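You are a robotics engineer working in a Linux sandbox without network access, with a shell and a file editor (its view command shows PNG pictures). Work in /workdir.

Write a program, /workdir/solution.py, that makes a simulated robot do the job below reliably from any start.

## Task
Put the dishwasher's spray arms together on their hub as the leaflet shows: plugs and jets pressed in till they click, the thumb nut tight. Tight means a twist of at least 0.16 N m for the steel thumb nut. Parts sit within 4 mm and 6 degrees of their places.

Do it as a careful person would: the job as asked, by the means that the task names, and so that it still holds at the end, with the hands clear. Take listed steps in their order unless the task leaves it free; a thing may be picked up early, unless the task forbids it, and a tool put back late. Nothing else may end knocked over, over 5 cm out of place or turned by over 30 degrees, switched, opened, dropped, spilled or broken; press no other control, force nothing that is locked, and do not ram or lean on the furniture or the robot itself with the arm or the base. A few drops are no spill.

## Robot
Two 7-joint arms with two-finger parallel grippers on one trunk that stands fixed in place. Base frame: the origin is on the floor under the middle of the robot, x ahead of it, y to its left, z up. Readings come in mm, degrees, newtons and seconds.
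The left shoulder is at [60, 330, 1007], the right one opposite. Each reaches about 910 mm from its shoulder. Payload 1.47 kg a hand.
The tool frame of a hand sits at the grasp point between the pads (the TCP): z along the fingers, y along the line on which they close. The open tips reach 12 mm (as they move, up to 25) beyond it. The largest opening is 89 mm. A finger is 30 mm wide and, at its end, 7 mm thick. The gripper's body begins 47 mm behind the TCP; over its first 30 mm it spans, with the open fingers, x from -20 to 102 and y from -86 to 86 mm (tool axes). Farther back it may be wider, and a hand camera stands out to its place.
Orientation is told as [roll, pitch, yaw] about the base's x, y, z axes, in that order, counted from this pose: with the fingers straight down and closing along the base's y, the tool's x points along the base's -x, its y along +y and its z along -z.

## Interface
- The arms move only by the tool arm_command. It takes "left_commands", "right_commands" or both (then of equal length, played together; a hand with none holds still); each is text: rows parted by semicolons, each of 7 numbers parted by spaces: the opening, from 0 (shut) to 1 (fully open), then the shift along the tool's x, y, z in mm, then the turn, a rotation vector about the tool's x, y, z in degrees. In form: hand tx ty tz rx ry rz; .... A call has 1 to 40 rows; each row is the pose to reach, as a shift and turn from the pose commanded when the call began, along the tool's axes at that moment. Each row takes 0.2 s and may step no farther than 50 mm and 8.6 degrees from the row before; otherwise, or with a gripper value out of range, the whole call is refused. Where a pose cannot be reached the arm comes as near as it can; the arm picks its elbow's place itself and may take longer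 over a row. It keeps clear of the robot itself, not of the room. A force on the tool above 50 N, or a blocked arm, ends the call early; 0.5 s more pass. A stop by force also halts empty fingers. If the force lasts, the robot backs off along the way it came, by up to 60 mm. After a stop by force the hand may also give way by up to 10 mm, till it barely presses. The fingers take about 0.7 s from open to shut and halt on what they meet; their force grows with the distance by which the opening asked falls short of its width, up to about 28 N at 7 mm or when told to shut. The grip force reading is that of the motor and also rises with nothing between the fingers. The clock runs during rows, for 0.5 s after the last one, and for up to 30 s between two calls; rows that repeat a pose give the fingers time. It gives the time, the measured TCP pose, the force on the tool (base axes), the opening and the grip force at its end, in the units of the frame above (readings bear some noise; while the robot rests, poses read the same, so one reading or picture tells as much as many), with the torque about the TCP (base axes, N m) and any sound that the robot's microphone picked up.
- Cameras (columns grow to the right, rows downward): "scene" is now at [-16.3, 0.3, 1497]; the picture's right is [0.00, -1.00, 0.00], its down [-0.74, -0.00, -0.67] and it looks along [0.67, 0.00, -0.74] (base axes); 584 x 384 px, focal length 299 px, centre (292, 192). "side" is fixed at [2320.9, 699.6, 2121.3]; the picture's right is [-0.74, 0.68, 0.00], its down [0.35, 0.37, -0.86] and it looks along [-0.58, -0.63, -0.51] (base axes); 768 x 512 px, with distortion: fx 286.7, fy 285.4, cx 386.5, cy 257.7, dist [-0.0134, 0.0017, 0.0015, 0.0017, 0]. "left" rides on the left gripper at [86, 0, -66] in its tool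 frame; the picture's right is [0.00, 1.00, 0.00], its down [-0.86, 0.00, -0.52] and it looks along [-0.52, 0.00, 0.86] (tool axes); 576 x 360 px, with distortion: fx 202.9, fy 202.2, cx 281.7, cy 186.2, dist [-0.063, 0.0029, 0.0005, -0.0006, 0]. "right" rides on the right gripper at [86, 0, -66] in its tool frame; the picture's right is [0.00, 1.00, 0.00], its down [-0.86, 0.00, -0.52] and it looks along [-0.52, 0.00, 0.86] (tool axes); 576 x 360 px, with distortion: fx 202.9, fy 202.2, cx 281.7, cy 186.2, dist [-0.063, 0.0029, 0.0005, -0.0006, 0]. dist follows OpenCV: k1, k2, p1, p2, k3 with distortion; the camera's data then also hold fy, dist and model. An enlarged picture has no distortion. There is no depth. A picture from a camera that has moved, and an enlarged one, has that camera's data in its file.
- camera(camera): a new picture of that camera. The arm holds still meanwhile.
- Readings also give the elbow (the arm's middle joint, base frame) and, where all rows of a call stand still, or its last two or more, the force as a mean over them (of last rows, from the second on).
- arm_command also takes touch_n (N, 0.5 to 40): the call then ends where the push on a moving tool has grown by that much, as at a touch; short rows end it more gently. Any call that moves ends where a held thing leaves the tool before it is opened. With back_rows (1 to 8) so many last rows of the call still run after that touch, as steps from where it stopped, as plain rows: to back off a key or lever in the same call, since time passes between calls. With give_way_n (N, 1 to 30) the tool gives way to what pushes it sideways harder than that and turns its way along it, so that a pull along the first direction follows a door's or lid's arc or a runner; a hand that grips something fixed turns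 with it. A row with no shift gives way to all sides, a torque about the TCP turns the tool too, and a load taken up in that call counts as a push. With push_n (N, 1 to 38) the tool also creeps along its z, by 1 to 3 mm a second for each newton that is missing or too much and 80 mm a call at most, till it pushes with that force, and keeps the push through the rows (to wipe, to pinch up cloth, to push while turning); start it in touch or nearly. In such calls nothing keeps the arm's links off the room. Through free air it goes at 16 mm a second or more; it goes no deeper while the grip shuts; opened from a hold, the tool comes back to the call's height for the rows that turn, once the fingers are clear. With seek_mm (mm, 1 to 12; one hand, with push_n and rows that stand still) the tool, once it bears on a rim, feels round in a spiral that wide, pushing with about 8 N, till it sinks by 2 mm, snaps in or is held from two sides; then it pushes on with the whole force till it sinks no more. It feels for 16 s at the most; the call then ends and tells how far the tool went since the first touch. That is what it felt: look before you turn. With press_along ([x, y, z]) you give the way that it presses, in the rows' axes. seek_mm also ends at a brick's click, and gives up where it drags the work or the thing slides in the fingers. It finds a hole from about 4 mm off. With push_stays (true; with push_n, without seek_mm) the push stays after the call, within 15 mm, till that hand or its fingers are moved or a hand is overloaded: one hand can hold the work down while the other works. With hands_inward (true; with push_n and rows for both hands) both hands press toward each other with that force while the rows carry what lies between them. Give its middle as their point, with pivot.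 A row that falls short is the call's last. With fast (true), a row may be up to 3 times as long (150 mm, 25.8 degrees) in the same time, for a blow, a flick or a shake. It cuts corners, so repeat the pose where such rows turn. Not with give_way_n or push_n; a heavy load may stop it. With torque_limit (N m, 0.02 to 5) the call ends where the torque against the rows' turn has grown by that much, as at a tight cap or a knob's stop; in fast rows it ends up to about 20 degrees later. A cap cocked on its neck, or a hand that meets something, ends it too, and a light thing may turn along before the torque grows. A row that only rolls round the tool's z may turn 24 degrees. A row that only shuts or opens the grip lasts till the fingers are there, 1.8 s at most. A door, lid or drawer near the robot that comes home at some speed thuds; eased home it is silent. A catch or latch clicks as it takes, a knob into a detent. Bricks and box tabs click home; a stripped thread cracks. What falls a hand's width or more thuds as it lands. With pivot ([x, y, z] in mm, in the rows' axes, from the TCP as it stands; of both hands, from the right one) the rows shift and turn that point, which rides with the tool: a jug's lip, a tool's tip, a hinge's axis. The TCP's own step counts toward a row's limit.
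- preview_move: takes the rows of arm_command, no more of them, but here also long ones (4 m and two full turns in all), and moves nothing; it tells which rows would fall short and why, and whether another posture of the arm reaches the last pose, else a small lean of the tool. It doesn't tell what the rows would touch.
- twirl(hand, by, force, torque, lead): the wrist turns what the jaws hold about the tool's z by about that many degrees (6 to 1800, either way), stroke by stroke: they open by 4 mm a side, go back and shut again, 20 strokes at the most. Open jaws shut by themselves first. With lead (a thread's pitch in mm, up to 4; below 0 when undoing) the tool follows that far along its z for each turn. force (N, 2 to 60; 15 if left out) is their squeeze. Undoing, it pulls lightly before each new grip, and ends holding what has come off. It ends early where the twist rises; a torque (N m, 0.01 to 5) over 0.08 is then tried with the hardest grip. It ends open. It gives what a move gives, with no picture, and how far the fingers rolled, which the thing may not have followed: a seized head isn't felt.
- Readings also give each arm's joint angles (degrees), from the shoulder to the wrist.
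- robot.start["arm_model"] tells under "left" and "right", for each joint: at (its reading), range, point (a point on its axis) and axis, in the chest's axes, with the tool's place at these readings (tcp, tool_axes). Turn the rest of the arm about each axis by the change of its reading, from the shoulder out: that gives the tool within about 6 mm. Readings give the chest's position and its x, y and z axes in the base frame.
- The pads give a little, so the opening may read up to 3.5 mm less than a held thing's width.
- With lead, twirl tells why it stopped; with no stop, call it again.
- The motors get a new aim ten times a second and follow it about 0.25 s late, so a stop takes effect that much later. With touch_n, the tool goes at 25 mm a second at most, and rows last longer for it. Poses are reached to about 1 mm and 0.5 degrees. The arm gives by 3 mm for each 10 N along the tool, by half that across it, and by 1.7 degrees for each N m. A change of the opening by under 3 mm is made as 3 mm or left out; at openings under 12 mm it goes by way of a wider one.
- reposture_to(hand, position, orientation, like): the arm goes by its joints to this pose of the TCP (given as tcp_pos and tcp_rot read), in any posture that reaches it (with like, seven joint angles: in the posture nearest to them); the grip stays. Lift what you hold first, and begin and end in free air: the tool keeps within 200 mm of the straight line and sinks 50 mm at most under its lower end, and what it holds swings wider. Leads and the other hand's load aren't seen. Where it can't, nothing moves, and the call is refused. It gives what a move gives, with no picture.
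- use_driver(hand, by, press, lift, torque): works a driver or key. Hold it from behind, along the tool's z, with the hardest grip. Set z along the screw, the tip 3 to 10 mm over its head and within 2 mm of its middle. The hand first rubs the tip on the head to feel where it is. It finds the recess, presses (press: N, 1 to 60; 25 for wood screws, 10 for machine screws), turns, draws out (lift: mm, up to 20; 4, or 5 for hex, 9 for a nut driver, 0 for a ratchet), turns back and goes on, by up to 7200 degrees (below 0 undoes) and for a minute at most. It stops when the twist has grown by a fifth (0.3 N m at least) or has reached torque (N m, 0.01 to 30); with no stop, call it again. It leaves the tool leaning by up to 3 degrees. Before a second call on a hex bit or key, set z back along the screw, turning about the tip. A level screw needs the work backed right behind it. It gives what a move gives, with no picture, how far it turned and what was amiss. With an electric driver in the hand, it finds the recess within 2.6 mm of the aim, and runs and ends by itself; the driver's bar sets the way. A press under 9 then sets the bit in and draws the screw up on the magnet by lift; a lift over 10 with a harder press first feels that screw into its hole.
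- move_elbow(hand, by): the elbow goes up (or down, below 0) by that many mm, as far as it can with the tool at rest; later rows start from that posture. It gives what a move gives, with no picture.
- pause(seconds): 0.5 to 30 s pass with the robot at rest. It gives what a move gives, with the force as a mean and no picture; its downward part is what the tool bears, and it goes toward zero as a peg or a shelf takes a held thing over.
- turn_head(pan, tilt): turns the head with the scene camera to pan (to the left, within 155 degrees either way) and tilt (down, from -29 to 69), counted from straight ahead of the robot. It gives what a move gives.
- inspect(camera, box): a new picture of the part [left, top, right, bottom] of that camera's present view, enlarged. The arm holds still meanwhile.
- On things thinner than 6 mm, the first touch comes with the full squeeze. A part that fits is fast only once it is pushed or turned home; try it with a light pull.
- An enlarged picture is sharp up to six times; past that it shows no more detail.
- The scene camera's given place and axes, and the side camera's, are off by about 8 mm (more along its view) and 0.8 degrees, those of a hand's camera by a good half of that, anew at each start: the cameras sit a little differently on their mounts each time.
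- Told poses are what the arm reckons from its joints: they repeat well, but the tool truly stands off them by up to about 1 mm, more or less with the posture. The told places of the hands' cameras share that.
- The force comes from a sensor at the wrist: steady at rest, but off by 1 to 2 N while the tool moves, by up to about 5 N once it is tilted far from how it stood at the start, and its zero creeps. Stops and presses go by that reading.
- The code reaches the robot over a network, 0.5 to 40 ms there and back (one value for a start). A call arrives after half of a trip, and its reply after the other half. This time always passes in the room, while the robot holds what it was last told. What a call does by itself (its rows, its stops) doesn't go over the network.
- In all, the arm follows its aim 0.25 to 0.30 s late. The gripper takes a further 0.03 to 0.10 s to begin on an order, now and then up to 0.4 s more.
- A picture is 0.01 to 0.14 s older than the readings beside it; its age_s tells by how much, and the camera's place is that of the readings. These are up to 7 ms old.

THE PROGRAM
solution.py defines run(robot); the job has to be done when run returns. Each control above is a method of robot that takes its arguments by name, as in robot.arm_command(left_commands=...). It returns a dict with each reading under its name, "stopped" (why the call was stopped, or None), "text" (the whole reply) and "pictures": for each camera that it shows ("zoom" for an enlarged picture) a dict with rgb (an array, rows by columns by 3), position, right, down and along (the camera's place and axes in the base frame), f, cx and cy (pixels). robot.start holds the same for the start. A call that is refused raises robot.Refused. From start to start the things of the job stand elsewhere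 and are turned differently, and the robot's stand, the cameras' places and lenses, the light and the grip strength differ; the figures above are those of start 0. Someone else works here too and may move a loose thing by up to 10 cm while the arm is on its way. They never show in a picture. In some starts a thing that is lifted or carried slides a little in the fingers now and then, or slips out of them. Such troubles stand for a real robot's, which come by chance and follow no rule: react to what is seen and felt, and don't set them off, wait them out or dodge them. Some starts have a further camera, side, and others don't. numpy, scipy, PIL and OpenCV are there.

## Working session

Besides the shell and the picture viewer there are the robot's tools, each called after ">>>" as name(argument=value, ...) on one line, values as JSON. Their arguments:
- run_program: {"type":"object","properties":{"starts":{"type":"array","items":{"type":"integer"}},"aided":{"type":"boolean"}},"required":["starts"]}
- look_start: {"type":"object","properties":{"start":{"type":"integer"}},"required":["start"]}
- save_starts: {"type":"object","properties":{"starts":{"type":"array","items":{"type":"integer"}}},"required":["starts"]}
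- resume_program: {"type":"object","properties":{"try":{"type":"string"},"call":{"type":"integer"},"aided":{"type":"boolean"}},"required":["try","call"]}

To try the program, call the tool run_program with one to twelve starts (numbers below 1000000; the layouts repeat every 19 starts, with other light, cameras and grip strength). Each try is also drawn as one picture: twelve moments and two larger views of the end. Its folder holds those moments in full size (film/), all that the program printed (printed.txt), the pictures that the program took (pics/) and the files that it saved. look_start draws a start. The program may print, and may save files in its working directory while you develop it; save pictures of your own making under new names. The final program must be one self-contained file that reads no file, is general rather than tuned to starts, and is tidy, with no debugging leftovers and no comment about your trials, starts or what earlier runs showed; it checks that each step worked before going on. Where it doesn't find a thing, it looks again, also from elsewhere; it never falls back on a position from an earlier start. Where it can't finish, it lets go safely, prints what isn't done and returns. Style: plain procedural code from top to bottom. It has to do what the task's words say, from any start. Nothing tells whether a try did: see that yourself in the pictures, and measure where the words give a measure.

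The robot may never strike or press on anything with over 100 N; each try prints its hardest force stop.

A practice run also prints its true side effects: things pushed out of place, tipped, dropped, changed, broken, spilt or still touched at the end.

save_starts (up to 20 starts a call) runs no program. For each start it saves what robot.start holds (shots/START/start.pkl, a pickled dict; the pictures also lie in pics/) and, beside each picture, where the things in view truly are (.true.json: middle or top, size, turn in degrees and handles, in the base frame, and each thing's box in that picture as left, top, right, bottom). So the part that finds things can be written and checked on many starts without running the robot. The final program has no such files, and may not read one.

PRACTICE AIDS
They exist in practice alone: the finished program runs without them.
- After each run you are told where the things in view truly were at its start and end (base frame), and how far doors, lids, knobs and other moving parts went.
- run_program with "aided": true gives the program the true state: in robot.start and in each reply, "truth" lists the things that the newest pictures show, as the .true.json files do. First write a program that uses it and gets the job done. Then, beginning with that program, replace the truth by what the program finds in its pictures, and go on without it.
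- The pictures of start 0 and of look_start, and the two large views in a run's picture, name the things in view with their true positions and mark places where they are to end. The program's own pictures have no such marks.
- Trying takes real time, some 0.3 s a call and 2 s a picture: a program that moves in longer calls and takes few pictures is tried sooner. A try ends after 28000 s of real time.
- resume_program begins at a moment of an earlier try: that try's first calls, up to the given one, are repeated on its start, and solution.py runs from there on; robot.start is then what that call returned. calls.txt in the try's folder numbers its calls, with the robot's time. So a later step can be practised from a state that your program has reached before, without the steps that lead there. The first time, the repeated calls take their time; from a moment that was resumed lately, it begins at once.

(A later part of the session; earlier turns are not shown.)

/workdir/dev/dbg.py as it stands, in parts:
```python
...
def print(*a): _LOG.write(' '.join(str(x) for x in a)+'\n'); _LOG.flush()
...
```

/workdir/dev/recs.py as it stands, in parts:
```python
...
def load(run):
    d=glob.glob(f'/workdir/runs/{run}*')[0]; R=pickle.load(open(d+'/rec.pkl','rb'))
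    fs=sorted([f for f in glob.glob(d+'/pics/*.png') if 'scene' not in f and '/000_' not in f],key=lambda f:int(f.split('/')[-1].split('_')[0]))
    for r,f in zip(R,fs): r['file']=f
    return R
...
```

```bash
cd /workdir && cat src/00_head.py src/05_shapes.py src/10_geometry.py src/30_motion.py
```

```text
"""Puts the dishwasher's spray arms together on their hub.

In the leaflet's order: bearing ring, thick arm, its two plugs, thin arm, its four jets (blue outside, yellow
inside), thumb nut. Every part is found by fitting its shape to pictures from the hands' cameras. Each step is
checked by sight, force or sound, and tried again if it did not work.

Units: mm, degrees, N and N m, in the base frame. A pose is a position p and a matrix R of axes.
"""
import cv2
import numpy as np
from scipy.optimize import least_squares
from scipy.spatial.transform import Rotation

X, Y, Z = np.eye(3)


def drum(low, high, radius, at=0.0):
    """An upright cylinder (foot, axis, length, radius); with no height, just a circle."""
    return at * X + low * Z, Z, high - low, radius


def tube(start, end, radius, height):
    return start * X + height * Z, X, end - start, radius


# The parts' shapes in mm. Each goes into its seat along its -z, with its origin in front.
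SOCKETS = (170, -170, 80, -80)
JET = [drum(0, 9, 4), drum(9, 20, 8), drum(25, 25, 5), drum(25, 25, 1.5)]
SHAPES = {
    'hub': [drum(1, 7.5, 85), drum(11, 11, 30), drum(20, 35, 21.8), drum(35, 120, 8), drum(122.5, 122.5, 7),
            drum(122.5, 128, 4), drum(129, 129, 2.9)],
    'ring': [drum(0, 12, 19.8), drum(12, 12, 8.5)],
    'thick arm': [drum(0, 38, 23.7), drum(38, 38, 8.7), tube(-205, 205, 15.2, 19),
                  tube(-205, -205, 11.8, 19), tube(205, 205, 11.8, 19)],
    'thin arm': [drum(0, 36, 17.7), drum(36, 36, 8.7), tube(-202, 202, 6, 18)]
                + [part for at in SOCKETS for part in (drum(20, 29.5, 8.2, at), drum(29.5, 29.5, 4.9, at))],
    'plug': [drum(0, 0, 10), drum(2, 11, 11.4), drum(11, 27, 16.8), drum(29, 29, 15)],
    'blue jet': JET,
    'yellow jet': JET,
    'nut': [drum(0, 14, 16.6), drum(17, 17, 15.95)],
}
OPEN_END = [drum(-150, 0, 15.2), drum(-15.4, -15.4, 15.2), drum(0, 0, 11.8)]
PLUGGED_END = [drum(-150, 5, 15.2), drum(1, 17, 16.8), drum(19, 19, 15)]
EMPTY_SOCKET = [drum(0, 0, 8.2), drum(0, 0, 4.9)]
FILLED_SOCKET = [drum(1, 12, 8), drum(17, 17, 5), drum(17, 17, 1.5)]
NUT_UNDERSIDE = [drum(17, 17, 10.5), drum(17, 17, 3.9)]  # boss and thread, seen when it lies upside down
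HEIGHT = {'ring': 12, 'thick arm': 38, 'thin arm': 36, 'plug': 29, 'blue jet': 25, 'yellow jet': 25, 'nut': 17}
WIDTH = {'ring': 40, 'thick arm': 48, 'thin arm': 36, 'plug': 34, 'blue jet': 16, 'yellow jet': 16, 'nut': 34}
SEAT = {'ring': 35, 'thick arm': 47, 'thin arm': 85, 'nut': 122}  # undersides above the table, once mounted
GRIP_HEIGHT = {'ring': 2.5, 'thick arm': 18, 'thin arm': 16, 'blue jet': 11.5, 'yellow jet': 11.5, 'nut': 4.5}
HUB_RADIUS, STUD_TOP, TRAY_FLOOR, TUBE_HEIGHT, TUBE_END, PLUG_STUB, SOCKET_TOP = 85, 129, 4, 19, 205, 11, 29.5
PITCH = 1.25
TIGHT = 0.16  # N m

SHOULDER = {'left': np.array([60.0, 330.0, 1007.0]), 'right': np.array([60.0, -330.0, 1007.0])}
WRIST = 247  # behind the TCP
CLEAR = 190  # the height above the table at which the hands cross it
HANDS = ('right', 'left')
SIDE = {'left': 1, 'right': -1}
OTHER = {'left': 'right', 'right': 'left'}

state = {}


class Trouble(Exception):
    """A step didn't work out; it may be tried again."""


# ---------------------------------------------------------------- geometry

def turn(axis, degrees):
    return Rotation.from_rotvec(np.multiply(axis, degrees), degrees=True).as_matrix()


def rotvec(R):
    return Rotation.from_matrix(R).as_rotvec(degrees=True)


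def heading(degrees):
    return turn(Z, degrees) @ X


def bearing(vector):
    return np.degrees(np.arctan2(vector[1], vector[0]))


def wrap(degrees, period=360):
    return (degrees + period / 2) % period - period / 2


def level(vector):
    return np.array([vector[0], vector[1], 0.0])


def leaning(toward, lean):
    """Tool axes: fingers down, leaning toward a bearing, the camera on the upper side."""
    return turn(Z, toward) @ turn(Y, -lean) @ np.diag([1.0, -1.0, -1.0])


def tip_length(width):
    """How far the fingertips reach beyond the TCP at this opening."""
    return np.sqrt(55 ** 2 - (width / 2 - 8.9) ** 2) - 30.0


def lowest_corner(R, width):
    """The lowest corner of the pads, from the TCP."""
    return R @ np.array([-15.0 if R[2, 0] > 0 else 15.0, 0.0, tip_length(width)])


def radial(hand, point):
    return bearing(point - SHOULDER[hand])


def slack(hand, p, R):
    """How many mm of reach the arm has to spare at this pose."""
    wrist = p - WRIST * R[:, 2] - SHOULDER[hand]
    along = wrist @ R[:, 2]
    return 645 - np.hypot(along, np.linalg.norm(wrist - along * R[:, 2]) - 76)


# ---------------------------------------------------------------- moving

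def call(control, **arguments):
    """Works one of the robot's controls, keeps its readings and counts the clicks heard."""
    reply = getattr(state['robot'], control)(**arguments)
    state['readings'].update(reply)
    for remark in reply['text'].lower().splitlines():
        if remark.startswith('heard'):
            state['clicks'] += remark.count('snap') + remark.count('click')
    return reply


def reading(hand, name):
    return np.array(state['readings'][f'{hand}_{name}'], float)


def pose(hand):
    R = Rotation.from_euler('xyz', reading(hand, 'tcp_rot'), degrees=True).as_matrix()
    return reading(hand, 'tcp_pos'), R @ np.diag([-1.0, 1.0, -1.0])


def position(hand):
    return reading(hand, 'tcp_pos')


def rows(hand, poses):
    p0, R0 = pose(hand)
    opening = min(state['opening'][hand] / 88.8, 1.0)
    return '; '.join(' '.join(f'{v:.3f}' for v in (opening, *(p - p0) @ R0, *rotvec(R0.T @ R))) for p, R in poses)


def line(hand, p, R, step, hold):
    """Evenly spaced poses from where the hand is to p and R."""
    p0, R0 = pose(hand)
    swing = np.zeros(3) if R is None else rotvec(R @ R0.T)
    count = int(np.clip(np.ceil(max(np.linalg.norm(p - p0) / step, np.linalg.norm(swing) / 7)), 1, 40 - hold))
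    return [(p0 + (p - p0) * k / count, turn(swing, k / count) @ R0) for k in [*range(1, count + 1)] + [count] * hold]


def follow(hand, poses, **options):
    """Runs the hand through the poses. Tells whether it was stopped on the way."""
    reply = call('arm_command', **{hand + '_commands': rows(hand, poses)}, **options)
    check_held(hand)
    return bool(reply['stopped'])


def both_follow(paths, **options):
    call('arm_command', **{hand + '_commands': rows(hand, paths[hand]) for hand in HANDS}, **options)


def check_held(hand):
    held = state['held'][hand]
    if held and reading(hand, 'gripper_width') < 0.6 * WIDTH[held['name']]:
        state['held'][hand] = None
        raise Trouble(f"the {held['name']} slipped out of the fingers")


def move(hand, p, R=None, step=30, hold=1, **options):
    return follow(hand, line(hand, p, R, step, hold), **options)


def shift(hand, by, **options):
    return move(hand, position(hand) + by, **options)


def set_fingers(hand, opening):
    state['opening'][hand] = opening
    if opening:
        state['held'][hand] = None
    follow(hand, [pose(hand)])
    return reading(hand, 'gripper_width')


def reposture(hand, p, R):
    """Goes to a pose by the joints, in the posture with the elbow up and the wrist unwound.

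    Long straight moves would wind the arm up, where they pass near a singular posture."""
    angles = Rotation.from_matrix(R @ np.diag([-1.0, 1.0, -1.0])).as_euler('xyz', degrees=True)
    toward = radial(hand, p - WRIST * R[:, 2])
    like = [-SIDE[hand] * toward, 20, 0, 110, 0, 25, SIDE[hand] * np.clip(wrap(bearing(R[:, 0]) - toward), -170, 170)]
    for _ in range(2):
        try:
            call('reposture_to', hand=hand, position=p.tolist(), orientation=angles.tolist(), like=like)
            break
        except state['robot'].Refused:
            call('move_elbow', hand=hand, by=120)
    else:
        move(hand, p, R)
    check_held(hand)


def arrive(hand, p, R, step=30):
    """A straight move that has to get there."""
    move(hand, p, R, step)
    if np.linalg.norm(position(hand) - p) > 3:
        move(hand, p, R, step)
    if np.linalg.norm(position(hand) - p) > 6 or np.linalg.norm(rotvec(R @ pose(hand)[1].T)) > 4:
        raise Trouble(f'the {hand} hand did not get to where it was sent')


def rise(hand):
    """Lifts the hand to a height at which it and its load clear all that is on the table."""
    lack = state['table'][hand] + CLEAR - position(hand)[2]
    if lack > 8:
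        shift(hand, lack * Z, step=20, hold=0)


def cross(hand, p, R):
    """Rises and crosses the table by the joints, in legs so short that their arcs stay near the straight line."""
    rise(hand)
    p0, R0 = pose(hand)
    swing = rotvec(R @ R0.T)
    legs = 1 + int((np.linalg.norm(p - p0) + 3 * np.linalg.norm(swing)) / 350)
    for k in range(1, legs + 1):
        reposture(hand, p0 + (p - p0) * k / legs, turn(swing, k / legs) @ R0)


def travel(hand, p, R, opening=None):
    """Goes to a pose by way of the clear height."""
    if np.linalg.norm(level(p - position(hand))) > 40 or np.linalg.norm(rotvec(R @ pose(hand)[1].T)) > 25:
        cross(hand, p + max(state['table'][hand] + CLEAR - p[2], 0) * Z, R)
    if np.linalg.norm(p - position(hand)) > 50:
        reposture(hand, p, R)
    state['opening'][hand] = opening or state['opening'][hand]
    arrive(hand, p, R)


def park(hand):
    """Takes the hand out of the way, to its own side."""
    p, R = np.array([470.0, 430.0 * SIDE[hand], 980.0]), leaning(10 * SIDE[hand], 15)
    if np.linalg.norm(position(hand) - p) > 20:
        cross(hand, p, R)


def creep(hand, p, R, direction, stations):
    """Comes up to a pose along a direction, mending the sideways error at each station short of it."""
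    for short in stations:
        arrive(hand, p - short * direction, R, step=15)


def note_free_force(hand):
    state['free force'][hand] = reading(hand, 'ft_force')


def unload(hand):
    """Gives way to the force on the hand till it is about gone, so that nothing springs when the fingers open."""
    for _ in range(8):
        load = reading(hand, 'ft_force') - state['free force'][hand]
        if np.linalg.norm(load) < 3:
            return
        shift(hand, 0.55 * load, step=5)
```

```bash
cd /workdir && cat src/40_see.py; cat dev/res.py; cat dev/build.sh; ls -t | head -20; ls tries 2>/dev/null | tail -5
```

```text
# ---------------------------------------------------------------- seeing

def note_lens(hand):
    """Keeps the hand camera's lens and its place on the tool."""
    picture = state['robot'].start['pictures'].get(hand) or call('camera', camera=hand)['pictures'][hand]
    p, R = pose(hand)
    state['lens'][hand] = {
        'eye': (np.array(picture['position']) - p) @ R,
        'axes': np.array([picture['right'], picture['down'], picture['along']]) @ R,
        'f': picture['f'], 'centre': np.array([picture['cx'], picture['cy']]),
        'k1': picture.get('dist', [0.0])[0], 'size': np.array(picture['rgb'].shape[1::-1])}


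def look(hand, at=None, half=None, into_hand=False):
    """An undistorted picture from the hand's camera: all of it, or some mm (half) round a point."""
    lens, (p, R) = state['lens'][hand], pose(hand)
    middle = extent = lens['size'] / 2
    if at is not None:
        d = lens['axes'] @ ((at - p) @ R - lens['eye'])
        flat = np.clip(d[:2] / max(d[2], 30.0), -1.6, 1.6)
        extent = extent * np.clip(half * lens['f'] / max(d[2], 30.0) / extent[1], 1 / 6, 1)
        middle = np.clip(lens['centre'] + lens['f'] * flat * (1 + lens['k1'] * flat @ flat),
                         extent, lens['size'] - extent)
    box = [int(round(v)) for v in (*(middle - extent), *(middle + extent))]
    view = make_view(call('inspect', camera=hand, box=box)['pictures']['zoom'], state['correction'][hand])
    if not into_hand:
        block_hand(view, p, R, float(reading(hand, 'gripper_width')))
        held = state['held'][hand]
        for part in placed(SHAPES[held['name']], p + R @ held['p'], R @ held['R']) if held else []:
            foot, axis, length, radius = part
            points = outline([(foot - 1.5 * axis, axis, length + 3, radius + 1.5)], view['eye'], (), 4)[0]
            block_out(view, points[(points - view['eye']) @ view['axes'][2] > 10])
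    return view


def lookouts(hand):
    """Takes the hand to one place after another from which its camera overlooks the table."""
    for x, y, z, toward in ((570, 200, 1010, 0), (640, 30, 1000, -20), (620, 380, 1000, 0), (700, 200, 980, -10)):
        travel(hand, np.array([x, y * SIDE[hand], z], float), leaning(toward * SIDE[hand], 33),
               None if state['held'][hand] else 88.8)
        yield look(hand)


def colour_mask(view, kind):
    """Where the picture shows the green of the trays, the colour of a jet or the black of a plug."""
    r, g, b = cv2.split(cv2.GaussianBlur(np.asarray(view['rgb'], np.float32), (0, 0), 1.0) + 4)
    if kind == 'tray':
        return (g > 1.25 * r) & (g > 1.1 * b)
    if kind == 'blue jet':
        return (b > 1.6 * r) & (b > 1.25 * g)
    if kind == 'yellow jet':
        return (g > 1.55 * b) & (r > 0.95 * g) & (r < 1.9 * g)
    bright = np.maximum(np.maximum(r, g), b)
    return bright < 0.62 * cv2.medianBlur(np.minimum(bright, 255).astype(np.uint8), 61)


def on_table(point):
    return 420 < point[0] < 915 and abs(point[1]) < 600


def candidates(view, name, table):
    """Places in a wide picture where the middle of a part may be, the likeliest first."""
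    found = []
    if name == 'plug' or 'jet' in name:
        mask = (colour_mask(view, name) & (view['free'] > 0)).astype(np.uint8)
        if name == 'plug':
            mask = cv2.morphologyEx(cv2.morphologyEx(mask, cv2.MORPH_CLOSE, np.ones((5, 5))),
                                    cv2.MORPH_OPEN, np.ones((6, 6)))
        _, _, stats, centres = cv2.connectedComponentsWithStats(mask)
        for area, centre in zip(stats[1:, cv2.CC_STAT_AREA], centres[1:]):
            point = sight_point(view, centre + 0.5, table + 17)
            ratio = area * pixel_size(view, point) ** 2 / (0.85 * WIDTH[name] * HEIGHT[name])
            if 0.15 < ratio < 4:
                found.append((-abs(np.log(ratio)), point))
    else:
        shape = SHAPES[name] if name == 'hub' else SHAPES[name][:2]
        foot = table + (0 if name == 'hub' else TRAY_FLOOR)
        for x in range(480, 900, 120):
            for y in range(-540, 600, 120):
                places, scores = sweep(view, shape, np.array([x, y, foot]), np.eye(3), 62.5, 2.5)
                peaks = (scores > 0.12) & (scores == cv2.dilate(scores, np.ones((11, 11))))
                found += zip(scores[peaks], places[peaks] + HEIGHT.get(name, 0) / 2 * Z)
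    chosen = []
    for _, point in sorted(found, key=lambda item: -item[0]):
        if on_table(point) and all(np.linalg.norm(point - other) > 20 for other in chosen):
            chosen.append(point)
    return chosen


def floor_under(view, point, table):
    """The height of what a part stands on: a tray's floor where green lies round it, else the table."""
    around = np.array([point + 30 * heading(a) for a in range(0, 360, 10)])
    around[:, 2] = table
    pixels = project(view, around)
    green = sample(colour_mask(view, 'tray').astype(np.float32) * view['free'], pixels).sum()
    return table + TRAY_FLOOR * (green > 0.3 * sample(view['free'], pixels).sum())


def resting_poses(name, middle, floor):
    """The ways in which a part can rest at a place: a list of poses for each."""
    half = HEIGHT[name] / 2
    ways = [(0, half + (2 if 'jet' in name else 0), [0])]
    if name == 'plug' or 'jet' in name:
        ways += [(90, WIDTH[name] / 2, range(0, 360, 15)), (180, half, [0])]
    for tilt, height, yaws in ways:
        turns = [turn(Z, yaw) @ turn(Y, tilt) for yaw in yaws]
        yield [(level(middle) + (floor + height) * Z - half * R[:, 2], R) for R in turns]


def colour_share(view, name, p, R):
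    """How much of what should be the part has its colour."""
    points = np.array([p + R @ [0, 0, h * HEIGHT[name]] for h in (0.5, 0.6, 0.7)])
    spread = np.array([a * view['axes'][0] + b * view['axes'][1] for a in (-1, 0, 1) for b in (-1, 0, 1)])
    pixels = project(view, (points[:, None] + 0.22 * WIDTH[name] * spread).reshape(-1, 3))
    return sample(colour_mask(view, name).astype(np.float32), pixels).mean()


def best_yaw(view, shape, p, yaws, screens=()):
    return likeliest(view, shape, [(p, turn(Z, yaw)) for yaw in yaws], 0, 2.5, screens)[0][1]


def examine(hand, name, middle, reach):
    """Takes a close look for a loose part round a place. Gives (quality, p, R)."""
    shape, arm = SHAPES[name], 'arm' in name
    view = look(hand, middle, WIDTH[name] * 0.7 + reach + 8)
    if not in_picture(view, np.array([middle + WIDTH[name] / 2 * heading(a) for a in range(0, 360, 45)])).all():
        return 0.0, middle, np.eye(3)
    floor = floor_under(view, middle, state['table'][hand])
    core = shape[:2] if arm else shape
    quality, p, R = best(fit(view, core, p, R, [3, 3, state['doubt'][hand], 0, 0, 8 * (len(poses) > 1)])
                         for poses in resting_poses(name, middle, floor)
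                         for p, R in likeliest(view, core, poses, reach, 1.0 if 'jet' in name else 1.5)[:10])
    if 'jet' in name and colour_share(view, name, p, R) < 0.4:
        return 0.0, p, R
    if name == 'nut' and quality > 0.3:
        boss, _, _ = best(fit(view, NUT_UNDERSIDE, q, Q, [1.5, 1.5, 2, 0, 0, 0], span=1.0) for q, Q in
                          likeliest(view, NUT_UNDERSIDE, [(p + up * Z, R) for up in (-4, 0, 4)], 3, 0.7))
        quality, state['nut upturned'] = max(quality, boss), boss > 0.38
    if arm and quality > 0.4:
        view = look(hand, p + TUBE_HEIGHT * Z, 200)
        R = best_yaw(view, shape, p, np.arange(-180, 0, 1.0))
        whole, _, R = fit(view, shape, p, R, [1.5, 1.5, 1, 0, 0, 2])
        quality = min(quality, 2 * whole)
    return quality, p, R


def middle_of(name, p, R):
    return p + HEIGHT[name] / 2 * R[:, 2]


def search(hand, name):
    """Looks the table over, from several places if need be, for a loose part. Gives its pose."""
    results = [(0.0,)]
    for view in lookouts(hand):
        for guess in candidates(view, name, state['table'][hand])[:4]:
            results.append(examine(hand, name, guess, 14))
            if results[-1][0] > (0.56 if name == 'plug' or 'jet' in name else 0.46):
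                return results[-1][1:]
    if best(results)[0] > 0.4:
        return best(results)[1:]
    raise Trouble(f'no {name} was found')


def find_table(hand, name):
    """A first measure of the table's height, from how large a part of known size looks."""
    for view in lookouts(hand):
        results = [(0.0,)]
        for guess in candidates(view, name, state['table'][hand])[:3]:
            close, ray = look(hand, guess, 60), (guess - view['eye']) / (guess[2] - view['eye'][2])
            poses = [(guess + ray * up - HEIGHT[name] / 2 * Z, np.eye(3)) for up in range(-60, 61, 6)]
            results += [fit(close, SHAPES[name][:2], p, R, [4, 4, 8, 0, 0, 0])
                        for p, R in likeliest(close, SHAPES[name][:2], poses, 12, 1.5)[:2]]
        if best(results)[0] > 0.5:
            return best(results)[1]
    raise Trouble(f'no {name} was found')


def calibrate(hand, name):
    """Views one part from several sides, to learn how the camera really sits and how high the table is."""
    park(OTHER[hand])
    state['correction'][hand] = np.zeros(6)
    p = find_table(hand, name)
    top, lens, sightings = HEIGHT[name] * Z, state['lens'][hand], []
    circles = [drum(0, 0, part[3]) for part in SHAPES[name][:2]]
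    point, toward = p + top, radial(hand, p)
    for yaw, lean, roll, distance in ((0, 22, 0, 280), (0, 12, 35, 210), (0, -14, 0, 210), (0, 12, -35, 210),
                                      (-60, 15, 0, 200), (0, 22, 0, 200), (60, 15, 0, 200)):
        R = turn(Z, toward + yaw) @ turn(X, roll) @ leaning(0, lean)
        move(hand, point - R @ (distance * lens['axes'][2] + lens['eye']), R, hold=2)
        view = look(hand, point, 42)
        ray = view['axes'][2]
        found, _ = likeliest(view, circles, [(point + ray * d, np.eye(3)) for d in (-10, 0, 10)], 18, 1.5)[0]
        quality, found, _ = fit(view, circles, found, np.eye(3), [6, 6, 8, 0, 0, 0])
        if quality > 0.5:
            sightings.append((view['eye'], view['axes'], found))
    if len(sightings) < 6:
        raise Trouble(f'the {name} was lost from sight')
    correction, point, misfit = solve_mount(sightings)
    if misfit > 1.5:
        raise Trouble(f'the views of the {name} do not agree')
    state['correction'][hand], state['doubt'][hand] = correction, 1.0
    state['table'][hand] = point[2] - HEIGHT[name] - TRAY_FLOOR


def hub_at(hand):
    return level(state['hub']) + state['table'][hand] * Z


def see_hub(hand, near=None, reach=30):
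    """Measures where the hub stands and how its arms are turned. Tells whether it was seen."""
    p = hub_at(hand) if near is None else near
    core = list(SHAPES['hub'])
    for name in state['mounted']:
        core += placed(SHAPES[name][:2], SEAT[name] * Z, np.eye(3))
    view = look(hand, p + 70 * Z, 125 + reach)
    p, _ = likeliest(view, core, [(p, np.eye(3))], reach, 2.0)[0]
    quality, p, _ = fit(view, core, p, np.eye(3), [3, 3, 1, 0, 0, 0])
    if quality < 0.3:
        return False
    top = [part for part in core if part[0][2] + part[2] > 80]
    quality, p, _ = fit(look(hand, p + 120 * Z, 35), top, p, np.eye(3), [1.5, 1.5, 0.7, 0, 0, 0], span=1.5)
    if quality < 0.3:
        return False
    state['hub'] = p
    return True


def see_arms(hand):
    """Measures how the arms on the hub are turned."""
    if 'thick arm' not in state['mounted']:
        return
    hub = hub_at(hand)
    view = look(hand, hub + 90 * Z, 220)
    screens = placed(SHAPES['hub'], hub, np.eye(3))
    for name in ('thin arm', 'thick arm'):
        if name in state['mounted']:
            p, known = hub + SEAT[name] * Z, state['yaw'][name]
            R = best_yaw(view, SHAPES[name], p, known + np.arange(-90, 90, 1.0), screens)
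            _, _, R = fit(view, SHAPES[name], p, R, [1, 1, 1, 0, 0, 1.5], screens)
            state['yaw'][name] = wrap(bearing(R[:, 0]) + 60, 180) - 60
            screens = screens + placed(SHAPES[name], p, R)


def search_hub(hand):
    """Looks the table over for the hub. Gives the wide picture in which it was found."""
    for view in lookouts(hand):
        for guess in candidates(view, 'hub', state['table'][hand])[:3]:
            if see_hub(hand, guess, 10):
                return view
    raise Trouble('the hub was not found')


def see_held(hand):
    """Measures how the part sits in the fingers."""
    held, (p, R) = state['held'][hand], pose(hand)
    name = held['name']
    shape, middle = SHAPES[name], p + R @ middle_of(name, held['p'], held['R'])
    view = look(hand, middle, WIDTH[name] * 0.7 + 18, into_hand=True)
    across = np.cross(R[:, 1], middle - view['eye'])
    plane = across / np.linalg.norm(across), 0.15 * R[:, 1]
    expected = p + R @ held['p']
    poses = [(expected + slid * R[:, 2], R @ held['R']) for slid in (0, 5, 10)]
    fits = [fit(view, shape, q, Q, [2, 1, 2, 0, 2, 0], frame=R, span=1.5)
            for q, Q in likeliest(view, shape, poses, 12, 1.0, plane=plane)]
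    quality, q, Q = max(fits, key=lambda result: result[0] - 0.022 * np.linalg.norm(result[1] - expected))
    if quality < 0.25:
        raise Trouble(f'the {name} could not be made out in the fingers')
    held['p'], held['R'] = (q - p) @ R, R.T @ Q
"""res.py RUN CALL codefile : builds a solution.py that resumes with the program's state at that call"""
import sys,glob,pickle,base64,subprocess
run,n,code=sys.argv[1],int(sys.argv[2]),open(sys.argv[3]).read()
d=glob.glob(f'/workdir/runs/{run}*')[0]
R=[r for r in pickle.load(open(d+'/rec.pkl','rb')) if r['n']<=n]
st=R[-1]['state']
src=f'''
import base64 as _b64
def _run(robot):
    fresh_state(robot)
    state.update(_pk.loads(_b64.b64decode({base64.b64encode(pickle.dumps(st))!r})))
    _D['n']={n}
    call('pause',seconds=0.5)
    for h in ('left','right'):
        state['opening'][h]=0 if state['held'][h] else float(reading(h,'gripper_width'))
'''+''.join('    '+l+'\n' for l in code.split('\n'))
open('/tmp/extra.py','w').write(src)
subprocess.run(['/workdir/dev/build.sh','/tmp/extra.py']); print('state from call',R[-1]['n'],R[-1]['tag'],d)
#!/bin/bash
cd /workdir; if [ "$1" = final ]; then cat src/*.py > solution.py; else cat src/*.py dev/dbg.py $1 > solution.py; fi; python3 -m py_compile solution.py
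runs
__pycache__
solution.py
src
dev
bak
shots
pics
start0
```

```bash
cd /workdir && ls runs | tail -8; d=$(ls -d runs/043*|head -1); ls $d $d/pics | head -60; cat $d/printed.txt | head -30; cat /tmp/c.py; cat dev/L.sh; cat dev/dbg.py
```

```text
039_start836009
039_start912010
039_start988012
040_start608006
040_start912010
041_start912010
042_start912010
043_start912010
runs/043_start912010:
calls.txt
film
film.png
log.txt
pics
printed.txt
rec.pkl
solution.py

runs/043_start912010/pics:
547_zoom.json
547_zoom.png
548_zoom.json
548_zoom.png
552_zoom.json
552_zoom.png
555_zoom.json
555_zoom.png
560_zoom.json
560_zoom.png
601_zoom.json
601_zoom.png
602_zoom.json
602_zoom.png
603_zoom.json
603_zoom.png
604_zoom.json
604_zoom.png
605_zoom.json
605_zoom.png
608_zoom.json
608_zoom.png
609_zoom.json
609_zoom.png
610_zoom.json
610_zoom.png
611_zoom.json
611_zoom.png
612_zoom.json
612_zoom.png
616_zoom.json
616_zoom.png
617_zoom.json
617_zoom.png
618_zoom.json
618_zoom.png
619_zoom.json
619_zoom.png
620_zoom.json
620_zoom.png
623_zoom.json
623_zoom.png
624_zoom.json
624_zoom.png
625_zoom.json
625_zoom.png
626_zoom.json
626_zoom.png
627_zoom.json
_D['n']=494
for x,y in ((525,300),(545,75),(535,190),(530,240)):
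    print('== spot',x,y)
    try:
        prepare('right'); take('right','nut'); print('upturned',state['nut upturned'])
        state['taken at']['left']=(np.array([x,y,770.]),np.eye(3))
        turn_nut_over(); print('elbow',reading('left','elbow'))
    except Trouble as e: print('TROUBLE',e)
prepare('right'); take('right','nut'); print('upturned',state['nut upturned'])
attempt('clearing the hands', clear_hands)
#!/bin/bash
# L.sh run from to [width]: calls from..to, short form
d=$(ls -d /workdir/runs/$1* | head -1); awk -v a=$2 -v b=$3 '{ if ($1 ~ /^#/) n=substr($1,2)+0; if (n>=a && n<=b) print }' $d/log.txt | sed -E 's/ t=[0-9.]+//; s/stopped in row ([0-9]+) \([a-z ]+\): the (force on the tool changed|torque grew).*/STOP\1 \2/' | ( [ -z "$T" ] && sed -E 's/ T=[^w]* w=/ w=/' || cat ) | ( [ -z "$J" ] && sed -E 's/ j=[-0-9 ]*/ /' || cat ) | cut -c1-${4:-170}


# ================= practice-only logging
import pickle as _pk, traceback as _tb, builtins as _b, time as _time, inspect as _ins
np.set_printoptions(suppress=True,precision=1,linewidth=200)
_LOG=open('log.txt','w'); _REC=[]; _D={'n':0,'truth':[],'seen':{},'depth':0}
def print(*a): _LOG.write(' '.join(str(x) for x in a)+'\n'); _LOG.flush()
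_NM={'hub':'hub','ring':'ring','thick arm':'thick','thin arm':'thin','plug':'plug','blue jet':'blue','yellow jet':'yellow','nut':'nut'}
def _tr(name,mid):
    T=[t for t in _D['truth'] if _NM[name] in t['name']]
    if not T: return 'no truth'
    t=min(T,key=lambda t:np.linalg.norm(np.array(t['centre'])-mid)); return f"err={mid-t['centre']} tyaw={t['yaw']} tilt={t['tilt']}"
_call=call
def call(control,**k):
    _D['n']+=1
    try: r=_call(control,**k)
    except Exception as e: print(f"  #{_D['n']} {control} REFUSED {e}"); raise
    if 'truth' in r and r.get('pictures'):
        _D['truth']=r['truth']
        for t in r['truth']:
            if 'tray' in t['name'] or 'hub' in t['name'] or 'leaflet' in t['name']:
                o=_D['seen'].get(t['name'])
                if o is not None and np.abs(np.array(o)-t['centre']).max()>3: print('!! moved',t['name'],o,t['centre'],t['yaw'])
                _D['seen'][t['name']]=t['centre']
    if control not in('inspect','camera'):
        ex=' | '.join(l[:230] for l in r['text'].split('\n') if not l.startswith(('left_','right_','time_s','chest','head pan','left joints allow','right joints allow','stops so far','left joints','right joints')))
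        for h in('left','right'):
            if h+'_commands' in k or k.get('hand')==h:
                f=lambda v:' '.join(f'{x:g}' for x in v)
                print(f"  #{_D['n']} t={r['time_s']} {h[0]} p={f(r[h+'_tcp_pos'])} r={f(r[h+'_tcp_rot'])} F={f(r[h+'_ft_force'])} T={f(r[h+'_torque'])} w={r[h+'_gripper_width']} j={f(np.round(r[h+'_joint angles']))} {'' if control=='arm_command' else control} {ex}")
    else: _D['pic']={a:b for a,b in list(r['pictures'].values())[0].items() if a!='rgb'}
    return r
_look=look
def look(hand,at=None,half=None,into_hand=False):
    v=_look(hand,at,half,into_hand); fr=_ins.stack()
    _REC.append(dict(n=_D['n'],h=hand,tag=fr[1].function,up=[f.function for f in fr[2:7]],cam=_D['pic'],pose=pose(hand),w=float(reading(hand,'gripper_width')),truth=_D['truth'],zoom=True,into=into_hand,fits=[],
        state=_pk.loads(_pk.dumps({k:x for k,x in state.items() if k not in('robot','readings')}))))
    v['rec']=_REC[-1]; return v
_fit=fit
def fit(view,shape,p,R,freedom,screens=(),**k):
    o=_fit(view,shape,p,R,freedom,screens,**k); view['rec']['fits'].append(dict(q=o[0],p=o[1],R=o[2],p0=p,R0=R,shape=shape,screens=list(screens))); _D['q']=_D.get('q',[])[-3:]+[round(float(o[0]),2)]; _D['qs'].append(round(float(o[0]),2)); return o
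_D['qs']=[]
def _wrap(name,tell):
    f=globals()[name]
    def g(*a,**k):
        _D['qs']=[]; o=None
        try:
            o=f(*a,**k); return o
        finally:
            try: print(f"> {len(_REC)-1} {name} {' '.join(str(x) for x in a if isinstance(x,(str,int)))} q={_D['qs'][-7:]}",tell(o,*a))
            except Exception as e: print(f"> {len(_REC)-1} {name} q={_D['qs'][-7:]} FAILED")
    globals()[name]=g
_wrap('examine',lambda o,h,n,*a:f"{middle_of(n,*o[1:])} z={o[2][:,2].round(1)} yaw={bearing(o[2][:,0]):.1f} "+_tr(n,middle_of(n,*o[1:])))
_wrap('see_hub',lambda o,h,*a:f"{o} {state['hub']} "+_tr('hub',state['hub']+64.5*Z))
_wrap('see_arms',lambda o,h:f"{ {k:round(float(v),1) for k,v in state['yaw'].items()} } true "+str([t['yaw'] for t in _D['truth'] if 'wash' in t['name'] or 'rinse arm' in t['name']]))
def _held(o,h):
    H=state['held'][h]; p,R=pose(h); m=middle_of(H['name'],H['p'],H['R']); z=H['R'][:,2]
    return f"{H['name']} mid={m} pitch={np.degrees(np.arctan2(z[0],-z[2])):.1f} "+_tr(H['name'],p+R@m)
_wrap('see_held',_held)
def _end(o,h,end):
    T=[t for t in _D['truth'] if 'wash' in t['name']]
    return f"{o} open={state['open ends']} yaw={state['yaw']['thick arm']:.1f} "+(f"err={o-T[0]['centre']-end*205*heading(T[0]['yaw'])} tyaw={T[0]['yaw']}" if T else '')
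_wrap('see_end',_end)
def _sock(o,h,at,n):
    T=[t for t in _D['truth'] if 'rinse arm' in t['name']]
    return f"{o} {at in state['filled']} yaw={state['yaw']['thin arm']:.1f} "+(f"err={o-T[0]['centre']-at*heading(T[0]['yaw'])-11.5*Z} tyaw={T[0]['yaw']}" if T else '')
_wrap('see_socket',_sock)
_wrap('calibrate',lambda o,h,n:f"{state['correction'][h].round(2).tolist()} table={state['table'][h]:.1f}")
_wrap('insert',lambda o,h,m,a,t,d,*r:f"{state['held'][h]['name']} sunk={o:.1f} need={d:.1f} pokes={_D['pokes']}")
_creep=creep
def creep(h,p,R,d,st):
    _D['pokes']=_D.get('pokes',0)+1 if st==(3,0) else 0; _creep(h,p,R,d,st)
_wrap('place_for_hub',lambda o,v:o)
_attempt=attempt
def attempt(what,step,*a):
    print('==',what,'#',_D['n'],'cpu',round(_time.process_time())); o=_attempt(what,step,*a); _pk.dump(_REC,open('rec.pkl','wb')); return o
_run=run
def run(robot):
    try: _run(robot)
    except Exception: print(_tb.format_exc())
    _pk.dump(_REC,open('rec.pkl','wb')); print('== end #',_D['n'],'cpu',round(_time.process_time()))
```

```bash
cd /workdir && grep -nE "^==|TROUBLE|upturned|examine|STOP|stopped|elbow \[" runs/043_start912010/log.txt | cut -c1-260 | head -80; python3 - <<'E'
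import pickle
R=pickle.load(open('/workdir/runs/043_start912010/rec.pkl','rb'))
seen={}
for r in R:
    for t in r['truth']:
        if 'tray' in t['name'] : seen[t['name']]=t
for k,v in seen.items(): print(v)
E
```

```text
1:== spot 525 300
4:> 1 examine right nut 14 q=[0.54, 0.68, 0.76, 0.75] [ 587.9 -311.2  750.8] z=[0. 0. 1.] yaw=0.0 err=[ 0.9  3.8 -2.2] tyaw=-22.0 tilt=180
8:> 2 examine right nut 14 q=[0.5, 0.58, 0.6, 0.52] [ 588.8 -313.4  750.9] z=[0. 0. 1.] yaw=0.0 err=[ 1.8  1.6 -2.1] tyaw=-22.0 tilt=180
11:> 3 examine right nut 6 q=[0.47, 0.59, 0.61, 0.49] [ 588.9 -313.7  750.5] z=[0. 0. 1.] yaw=0.0 err=[ 1.9  1.3 -2.5] tyaw=-22.0 tilt=180
17:upturned True
49:  #542 t=638.2 l p=519.4 299.8 784.5 r=0.2 40 176.3 F=-0.9 -0.5 0.9 T=0.06 -0.01 0.07 w=32.7 j=-45 19 43 138 -157 13 144  stopped in row 15 (left hand): the force on the tool changed by as much as was asked; the commanded pose now lies on the row's line, as
52:elbow [ 147.1  370.1 1288.8]
53:== spot 545 75
58:> 6 examine right nut 14 q=[0.37, 0.2, 0.15, 0.1] [524.5 304.3 751. ] z=[0. 0. 1.] yaw=0.0 err=[ 0.5  4.3 -2. ] tyaw=103.0 tilt=0
59:> 7 examine right nut 14 q=[0.23] [804.8 222.  746.9] z=[0. 0. 1.] yaw=0.0 err=[280.8 -78.   -6.1] tyaw=103.0 tilt=0
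60:> 8 examine right nut 14 q=[] [687.5 432.5 759.4] z=[0. 0. 1.] yaw=0.0 err=[163.5 132.5   6.4] tyaw=103.0 tilt=0
61:> 9 examine right nut 14 q=[0.26] [868.9 126.2 747. ] z=[0. 0. 1.] yaw=0.0 err=[ 344.9 -173.8   -6. ] tyaw=103.0 tilt=0
64:> 11 examine right nut 14 q=[0.44, 0.16, 0.17, 0.06] [523.5 303.5 751. ] z=[0. 0. 1.] yaw=0.0 err=[-0.5  3.5 -2. ] tyaw=103.0 tilt=0
65:> 12 examine right nut 14 q=[0.27] [748.6  77.8 747. ] z=[0. 0. 1.] yaw=0.0 err=[ 224.6 -222.2   -6. ] tyaw=103.0 tilt=0
66:> 13 examine right nut 14 q=[0.32, 0.27, 0.23, 0.23] [774.3 144.1 746.9] z=[0. 0. 1.] yaw=0.0 err=[ 250.3 -155.9   -6.1] tyaw=103.0 tilt=0
67:> 14 examine right nut 14 q=[0.21] [719.5 238.5 747. ] z=[0. 0. 1.] yaw=0.0 err=[195.5 -61.5  -6. ] tyaw=103.0 tilt=0
71:> 16 examine right nut 14 q=[] [830.  237.5 759.4] z=[0. 0. 1.] yaw=0.0 err=[306.  -62.5   6.4] tyaw=103.0 tilt=0
72:> 17 examine right nut 14 q=[] [735.  250.  759.4] z=[0. 0. 1.] yaw=0.0 err=[211.  -50.    6.4] tyaw=103.0 tilt=0
73:> 18 examine right nut 14 q=[0.18] [751.8  91.9 746.9] z=[0. 0. 1.] yaw=0.0 err=[ 227.8 -208.1   -6.1] tyaw=103.0 tilt=0
74:> 19 examine right nut 14 q=[0.26] [756.  117.2 746.9] z=[0. 0. 1.] yaw=0.0 err=[ 232.  -182.8   -6.1] tyaw=103.0 tilt=0
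77:> 21 examine right nut 14 q=[0.39, 0.19, 0.28, 0.17] [521.9 309.7 750.9] z=[0. 0. 1.] yaw=0.0 err=[-2.1  9.7 -2.1] tyaw=103.0 tilt=0
78:> 22 examine right nut 14 q=[] [637.5 362.5 759.4] z=[0. 0. 1.] yaw=0.0 err=[113.5  62.5   6.4] tyaw=103.0 tilt=0
79:> 23 examine right nut 14 q=[] [610.  365.  759.4] z=[0. 0. 1.] yaw=0.0 err=[86.  65.   6.4] tyaw=103.0 tilt=0
80:> 24 examine right nut 14 q=[0.23] [754.   76.  746.8] z=[0. 0. 1.] yaw=0.0 err=[ 230.  -224.    -6.2] tyaw=103.0 tilt=0
85:> 25 examine right nut 14 q=[0.49, 0.14, 0.08, 0.08] [523.4 301.1 751.2] z=[0. 0. 1.] yaw=0.0 err=[-0.6  1.1 -1.8] tyaw=103.0 tilt=0
87:> 26 examine right nut 6 q=[0.62, 0.12, 0.13, 0.1] [523.4 301.2 751. ] z=[0. 0. 1.] yaw=0.0 err=[-0.6  1.2 -2. ] tyaw=103.0 tilt=0
89:  #584 t=669.7 r p=520.4 297.5 782.4 r=-0.1 40.3 -126.2 F=0 -0.5 0.9 T=0.05 -0.03 0.02 w=43.5 j=53 57 1 81 -2 2 2  stopped in row 7 (right hand): the force on the tool changed by as much as was asked; the commanded pose now lies on the row's line, as far al
90:TROUBLE the fingers met something on the way down to the nut
91:== spot 535 190
96:> 28 examine right nut 14 q=[0.3, 0.16, 0.17, 0.17] [524.  305.8 751. ] z=[0. 0. 1.] yaw=0.0 err=[ 0.   5.8 -2. ] tyaw=103.0 tilt=0
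97:> 29 examine right nut 14 q=[] [687.5 430.  759.4] z=[0. 0. 1.] yaw=0.0 err=[163.5 130.    6.4] tyaw=103.0 tilt=0
98:> 30 examine right nut 14 q=[0.2] [752.   75.8 747. ] z=[0. 0. 1.] yaw=0.0 err=[ 228.  -224.2   -6. ] tyaw=103.0 tilt=0
99:> 31 examine right nut 14 q=[0.21] [750.4 325.2 747. ] z=[0. 0. 1.] yaw=0.0 err=[226.4  25.2  -6. ] tyaw=103.0 tilt=0
102:> 33 examine right nut 14 q=[0.42, 0.16, 0.17, 0.06] [523.8 303.9 750.9] z=[0. 0. 1.] yaw=0.0 err=[-0.2  3.9 -2.1] tyaw=103.0 tilt=0
103:> 34 examine right nut 14 q=[0.23] [773.6 141.9 747. ] z=[0. 0. 1.] yaw=0.0 err=[ 249.6 -158.1   -6. ] tyaw=103.0 tilt=0
104:> 35 examine right nut 14 q=[0.29] [ 897.7 -101.2  747. ] z=[0. 0. 1.] yaw=0.0 err=[ 373.7 -401.2   -6. ] tyaw=103.0 tilt=0
105:> 36 examine right nut 14 q=[0.17] [719.5 237.9 746.9] z=[0. 0. 1.] yaw=0.0 err=[195.5 -62.1  -6.1] tyaw=103.0 tilt=0
109:> 38 examine right nut 14 q=[0.19] [752.8  91.2 746.9] z=[0. 0. 1.] yaw=0.0 err=[ 228.8 -208.8   -6.1] tyaw=103.0 tilt=0
110:> 39 examine right nut 14 q=[] [732.5 292.5 759.4] z=[0. 0. 1.] yaw=0.0 err=[208.5  -7.5   6.4] tyaw=103.0 tilt=0
111:> 40 examine right nut 14 q=[] [795.  237.5 759.4] z=[0. 0. 1.] yaw=0.0 err=[271.  -62.5   6.4] tyaw=103.0 tilt=0
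112:> 41 examine right nut 14 q=[] [797.5 307.5 759.4] z=[0. 0. 1.] yaw=0.0 err=[273.5   7.5   6.4] tyaw=103.0 tilt=0
115:> 43 examine right nut 14 q=[0.35, 0.17, 0.11, 0.09] [523.  307.  751.1] z=[0. 0. 1.] yaw=0.0 err=[-1.   7.  -1.9] tyaw=103.0 tilt=0
116:> 44 examine right nut 14 q=[] [632.5 360.  759.4] z=[0. 0. 1.] yaw=0.0 err=[108.5  60.    6.4] tyaw=103.0 tilt=0
117:> 45 examine right nut 14 q=[0.2] [754.4  75.8 747. ] z=[0. 0. 1.] yaw=0.0 err=[ 230.4 -224.2   -6. ] tyaw=103.0 tilt=0
118:> 46 examine right nut 14 q=[0.28] [689.5 342.2 746.7] z=[0. 0. 1.] yaw=0.0 err=[165.5  42.2  -6.3] tyaw=103.0 tilt=0
124:> 47 examine right nut 14 q=[0.47, 0.15, 0.15, 0.1] [523.6 300.1 751.1] z=[0. 0. 1.] yaw=0.0 err=[-0.4  0.1 -1.9] tyaw=103.0 tilt=0
126:> 48 examine right nut 6 q=[0.5, 0.17, 0.09, 0.09] [523.2 300.4 751. ] z=[0. 0. 1.] yaw=0.0 err=[-0.8  0.4 -2. ] tyaw=103.0 tilt=0
128:  #625 t=697.1 r p=523.4 295.5 782.5 r=-0.4 40.2 -86.9 F=-0.3 -0.7 1 T=0.04 0.02 0.02 w=43.5 j=28 66 34 68 4 26 -60  stopped in row 7 (right hand): the force on the tool changed by as much as was asked; the commanded pose now lies on the row's line, as far
129:TROUBLE the fingers met something on the way down to the nut
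130:== spot 530 240
136:> 50 examine right nut 14 q=[0.37, 0.2, 0.18, 0.11] [525.  304.2 751.1] z=[0. 0. 1.] yaw=0.0 err=[ 1.   4.2 -1.9] tyaw=103.0 tilt=0
137:> 51 examine right nut 14 q=[] [687.5 432.5 759.4] z=[0. 0. 1.] yaw=0.0 err=[163.5 132.5   6.4] tyaw=103.0 tilt=0
138:> 52 examine right nut 14 q=[0.21] [749.7 324.  747. ] z=[0. 0. 1.] yaw=0.0 err=[225.7  24.   -6. ] tyaw=103.0 tilt=0
139:> 53 examine right nut 14 q=[0.17] [805.7 221.1 746.9] z=[0. 0. 1.] yaw=0.0 err=[281.7 -78.9  -6.1] tyaw=103.0 tilt=0
142:> 55 examine right nut 14 q=[0.43, 0.16, 0.16, 0.06] [523.7 303.7 751. ] z=[0. 0. 1.] yaw=0.0 err=[-0.3  3.7 -2. ] tyaw=103.0 tilt=0
143:> 56 examine right nut 14 q=[0.31, 0.3, 0.29, 0.22] [774.7 143.5 747.1] z=[0. 0. 1.] yaw=0.0 err=[ 250.7 -156.5   -5.9] tyaw=103.0 tilt=0
144:> 57 examine right nut 14 q=[0.2] [719.2 236.5 747. ] z=[0. 0. 1.] yaw=0.0 err=[195.2 -63.5  -6. ] tyaw=103.0 tilt=0
145:> 58 examine right nut 14 q=[0.29] [ 895.2 -100.9  747. ] z=[0. 0. 1.] yaw=0.0 err=[ 371.2 -400.9   -6. ] tyaw=103.0 tilt=0
149:> 60 examine right nut 14 q=[] [830.  237.5 759.4] z=[0. 0. 1.] yaw=0.0 err=[306.  -62.5   6.4] tyaw=103.0 tilt=0
150:> 61 examine right nut 14 q=[] [735.  252.5 759.4] z=[0. 0. 1.] yaw=0.0 err=[211.  -47.5   6.4] tyaw=103.0 tilt=0
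151:> 62 examine right nut 14 q=[0.18] [753.7  92.  747. ] z=[0. 0. 1.] yaw=0.0 err=[ 229.7 -208.    -6. ] tyaw=103.0 tilt=0
152:> 63 examine right nut 14 q=[] [735.  292.5 759.4] z=[0. 0. 1.] yaw=0.0 err=[211.   -7.5   6.4] tyaw=103.0 tilt=0
155:> 65 examine right nut 14 q=[0.37, 0.2, 0.17, 0.1] [523.6 305.1 751.1] z=[0. 0. 1.] yaw=0.0 err=[-0.4  5.1 -1.9] tyaw=103.0 tilt=0
156:> 66 examine right nut 14 q=[0.22] [754.3  75.7 747. ] z=[0. 0. 1.] yaw=0.0 err=[ 230.3 -224.3   -6. ] tyaw=103.0 tilt=0
157:> 67 examine right nut 14 q=[0.28] [689.5 341.4 746.9] z=[0. 0. 1.] yaw=0.0 err=[165.5  41.4  -6.1] tyaw=103.0 tilt=0
158:> 68 examine right nut 14 q=[0.22] [750.1 232.9 747. ] z=[0. 0. 1.] yaw=0.0 err=[226.1 -67.1  -6. ] tyaw=103.0 tilt=0
163:> 69 examine right nut 14 q=[0.56, 0.08, 0.1, 0.08] [523.1 301.4 751. ] z=[0. 0. 1.] yaw=0.0 err=[-0.9  1.4 -2. ] tyaw=103.0 tilt=0
165:> 70 examine right nut 6 q=[0.6, 0.17, 0.09, 0.1] [523.4 301.1 751. ] z=[0. 0. 1.] yaw=0.0 err=[-0.6  1.1 -2. ] tyaw=103.0 tilt=0
171:upturned False
190:  #688 t=763.9 l p=604.9 101.5 885.7 r=44.5 40.8 157 F=0.4 -0.2 3.7 T=0.28 0.04 -0.02 w=0.0 j=-58 72 78 118 -26 25 -24 reposture_to heard: thud | stopped (left hand): the held thing left the tool; the commanded pose is now the measured one
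191:TROUBLE the nut slipped out of the fingers
197:> 73 examine right nut 14 q=[0.54, 0.16, 0.16, 0.08] [582.8  26.  751.2] z=[0. 0. 1.] yaw=0.0 err=[ 0.8  2.  -1.8] tyaw=-92.0 tilt=0
201:> 74 examine right nut 14 q=[0.66, 0.09, 0.09, 0.09] [582.4  25.4 750.8] z=[0. 0. 1.] yaw=0.0 err=[ 0.4  1.4 -2.2] tyaw=-92.0 tilt=0
203:> 75 examine right nut 6 q=[0.61, 0.12, 0.13, 0.16] [582.   25.  750.8] z=[0. 0. 1.] yaw=0.0 err=[ 0.   1.  -2.2] tyaw=-92.0 tilt=0
209:upturned False
210:== clearing the hands # 706 cpu 7
212:  #708 t=791.1 r p=576.7 25.8 775.3 r=-0.4 39.9 174.3 F=-0.6 -0.2 0.2 T=0.02 -0.02 0.02 w=33.6 j=75 44 -41 113 -37 7 90  stopped in row 18 (right hand): the force on the tool changed by as much as was asked; the commanded pose now lies on the row's line, a
218:== end # 713 cpu 8
{'name': 'jet tray', 'centre': [656.0, -288.0, 747.0], 'size': [170.0, 270.0, 15.0], 'yaw': -66.0, 'tilt': 0, 'foot_top_z': [740.0, 755.0]}
{'name': 'spray arm tray', 'centre': [573.0, 104.0, 747.0], 'size': [480.0, 150.0, 14.0], 'yaw': -90.0, 'tilt': 0, 'foot_top_z': [740.0, 754.0]}
```

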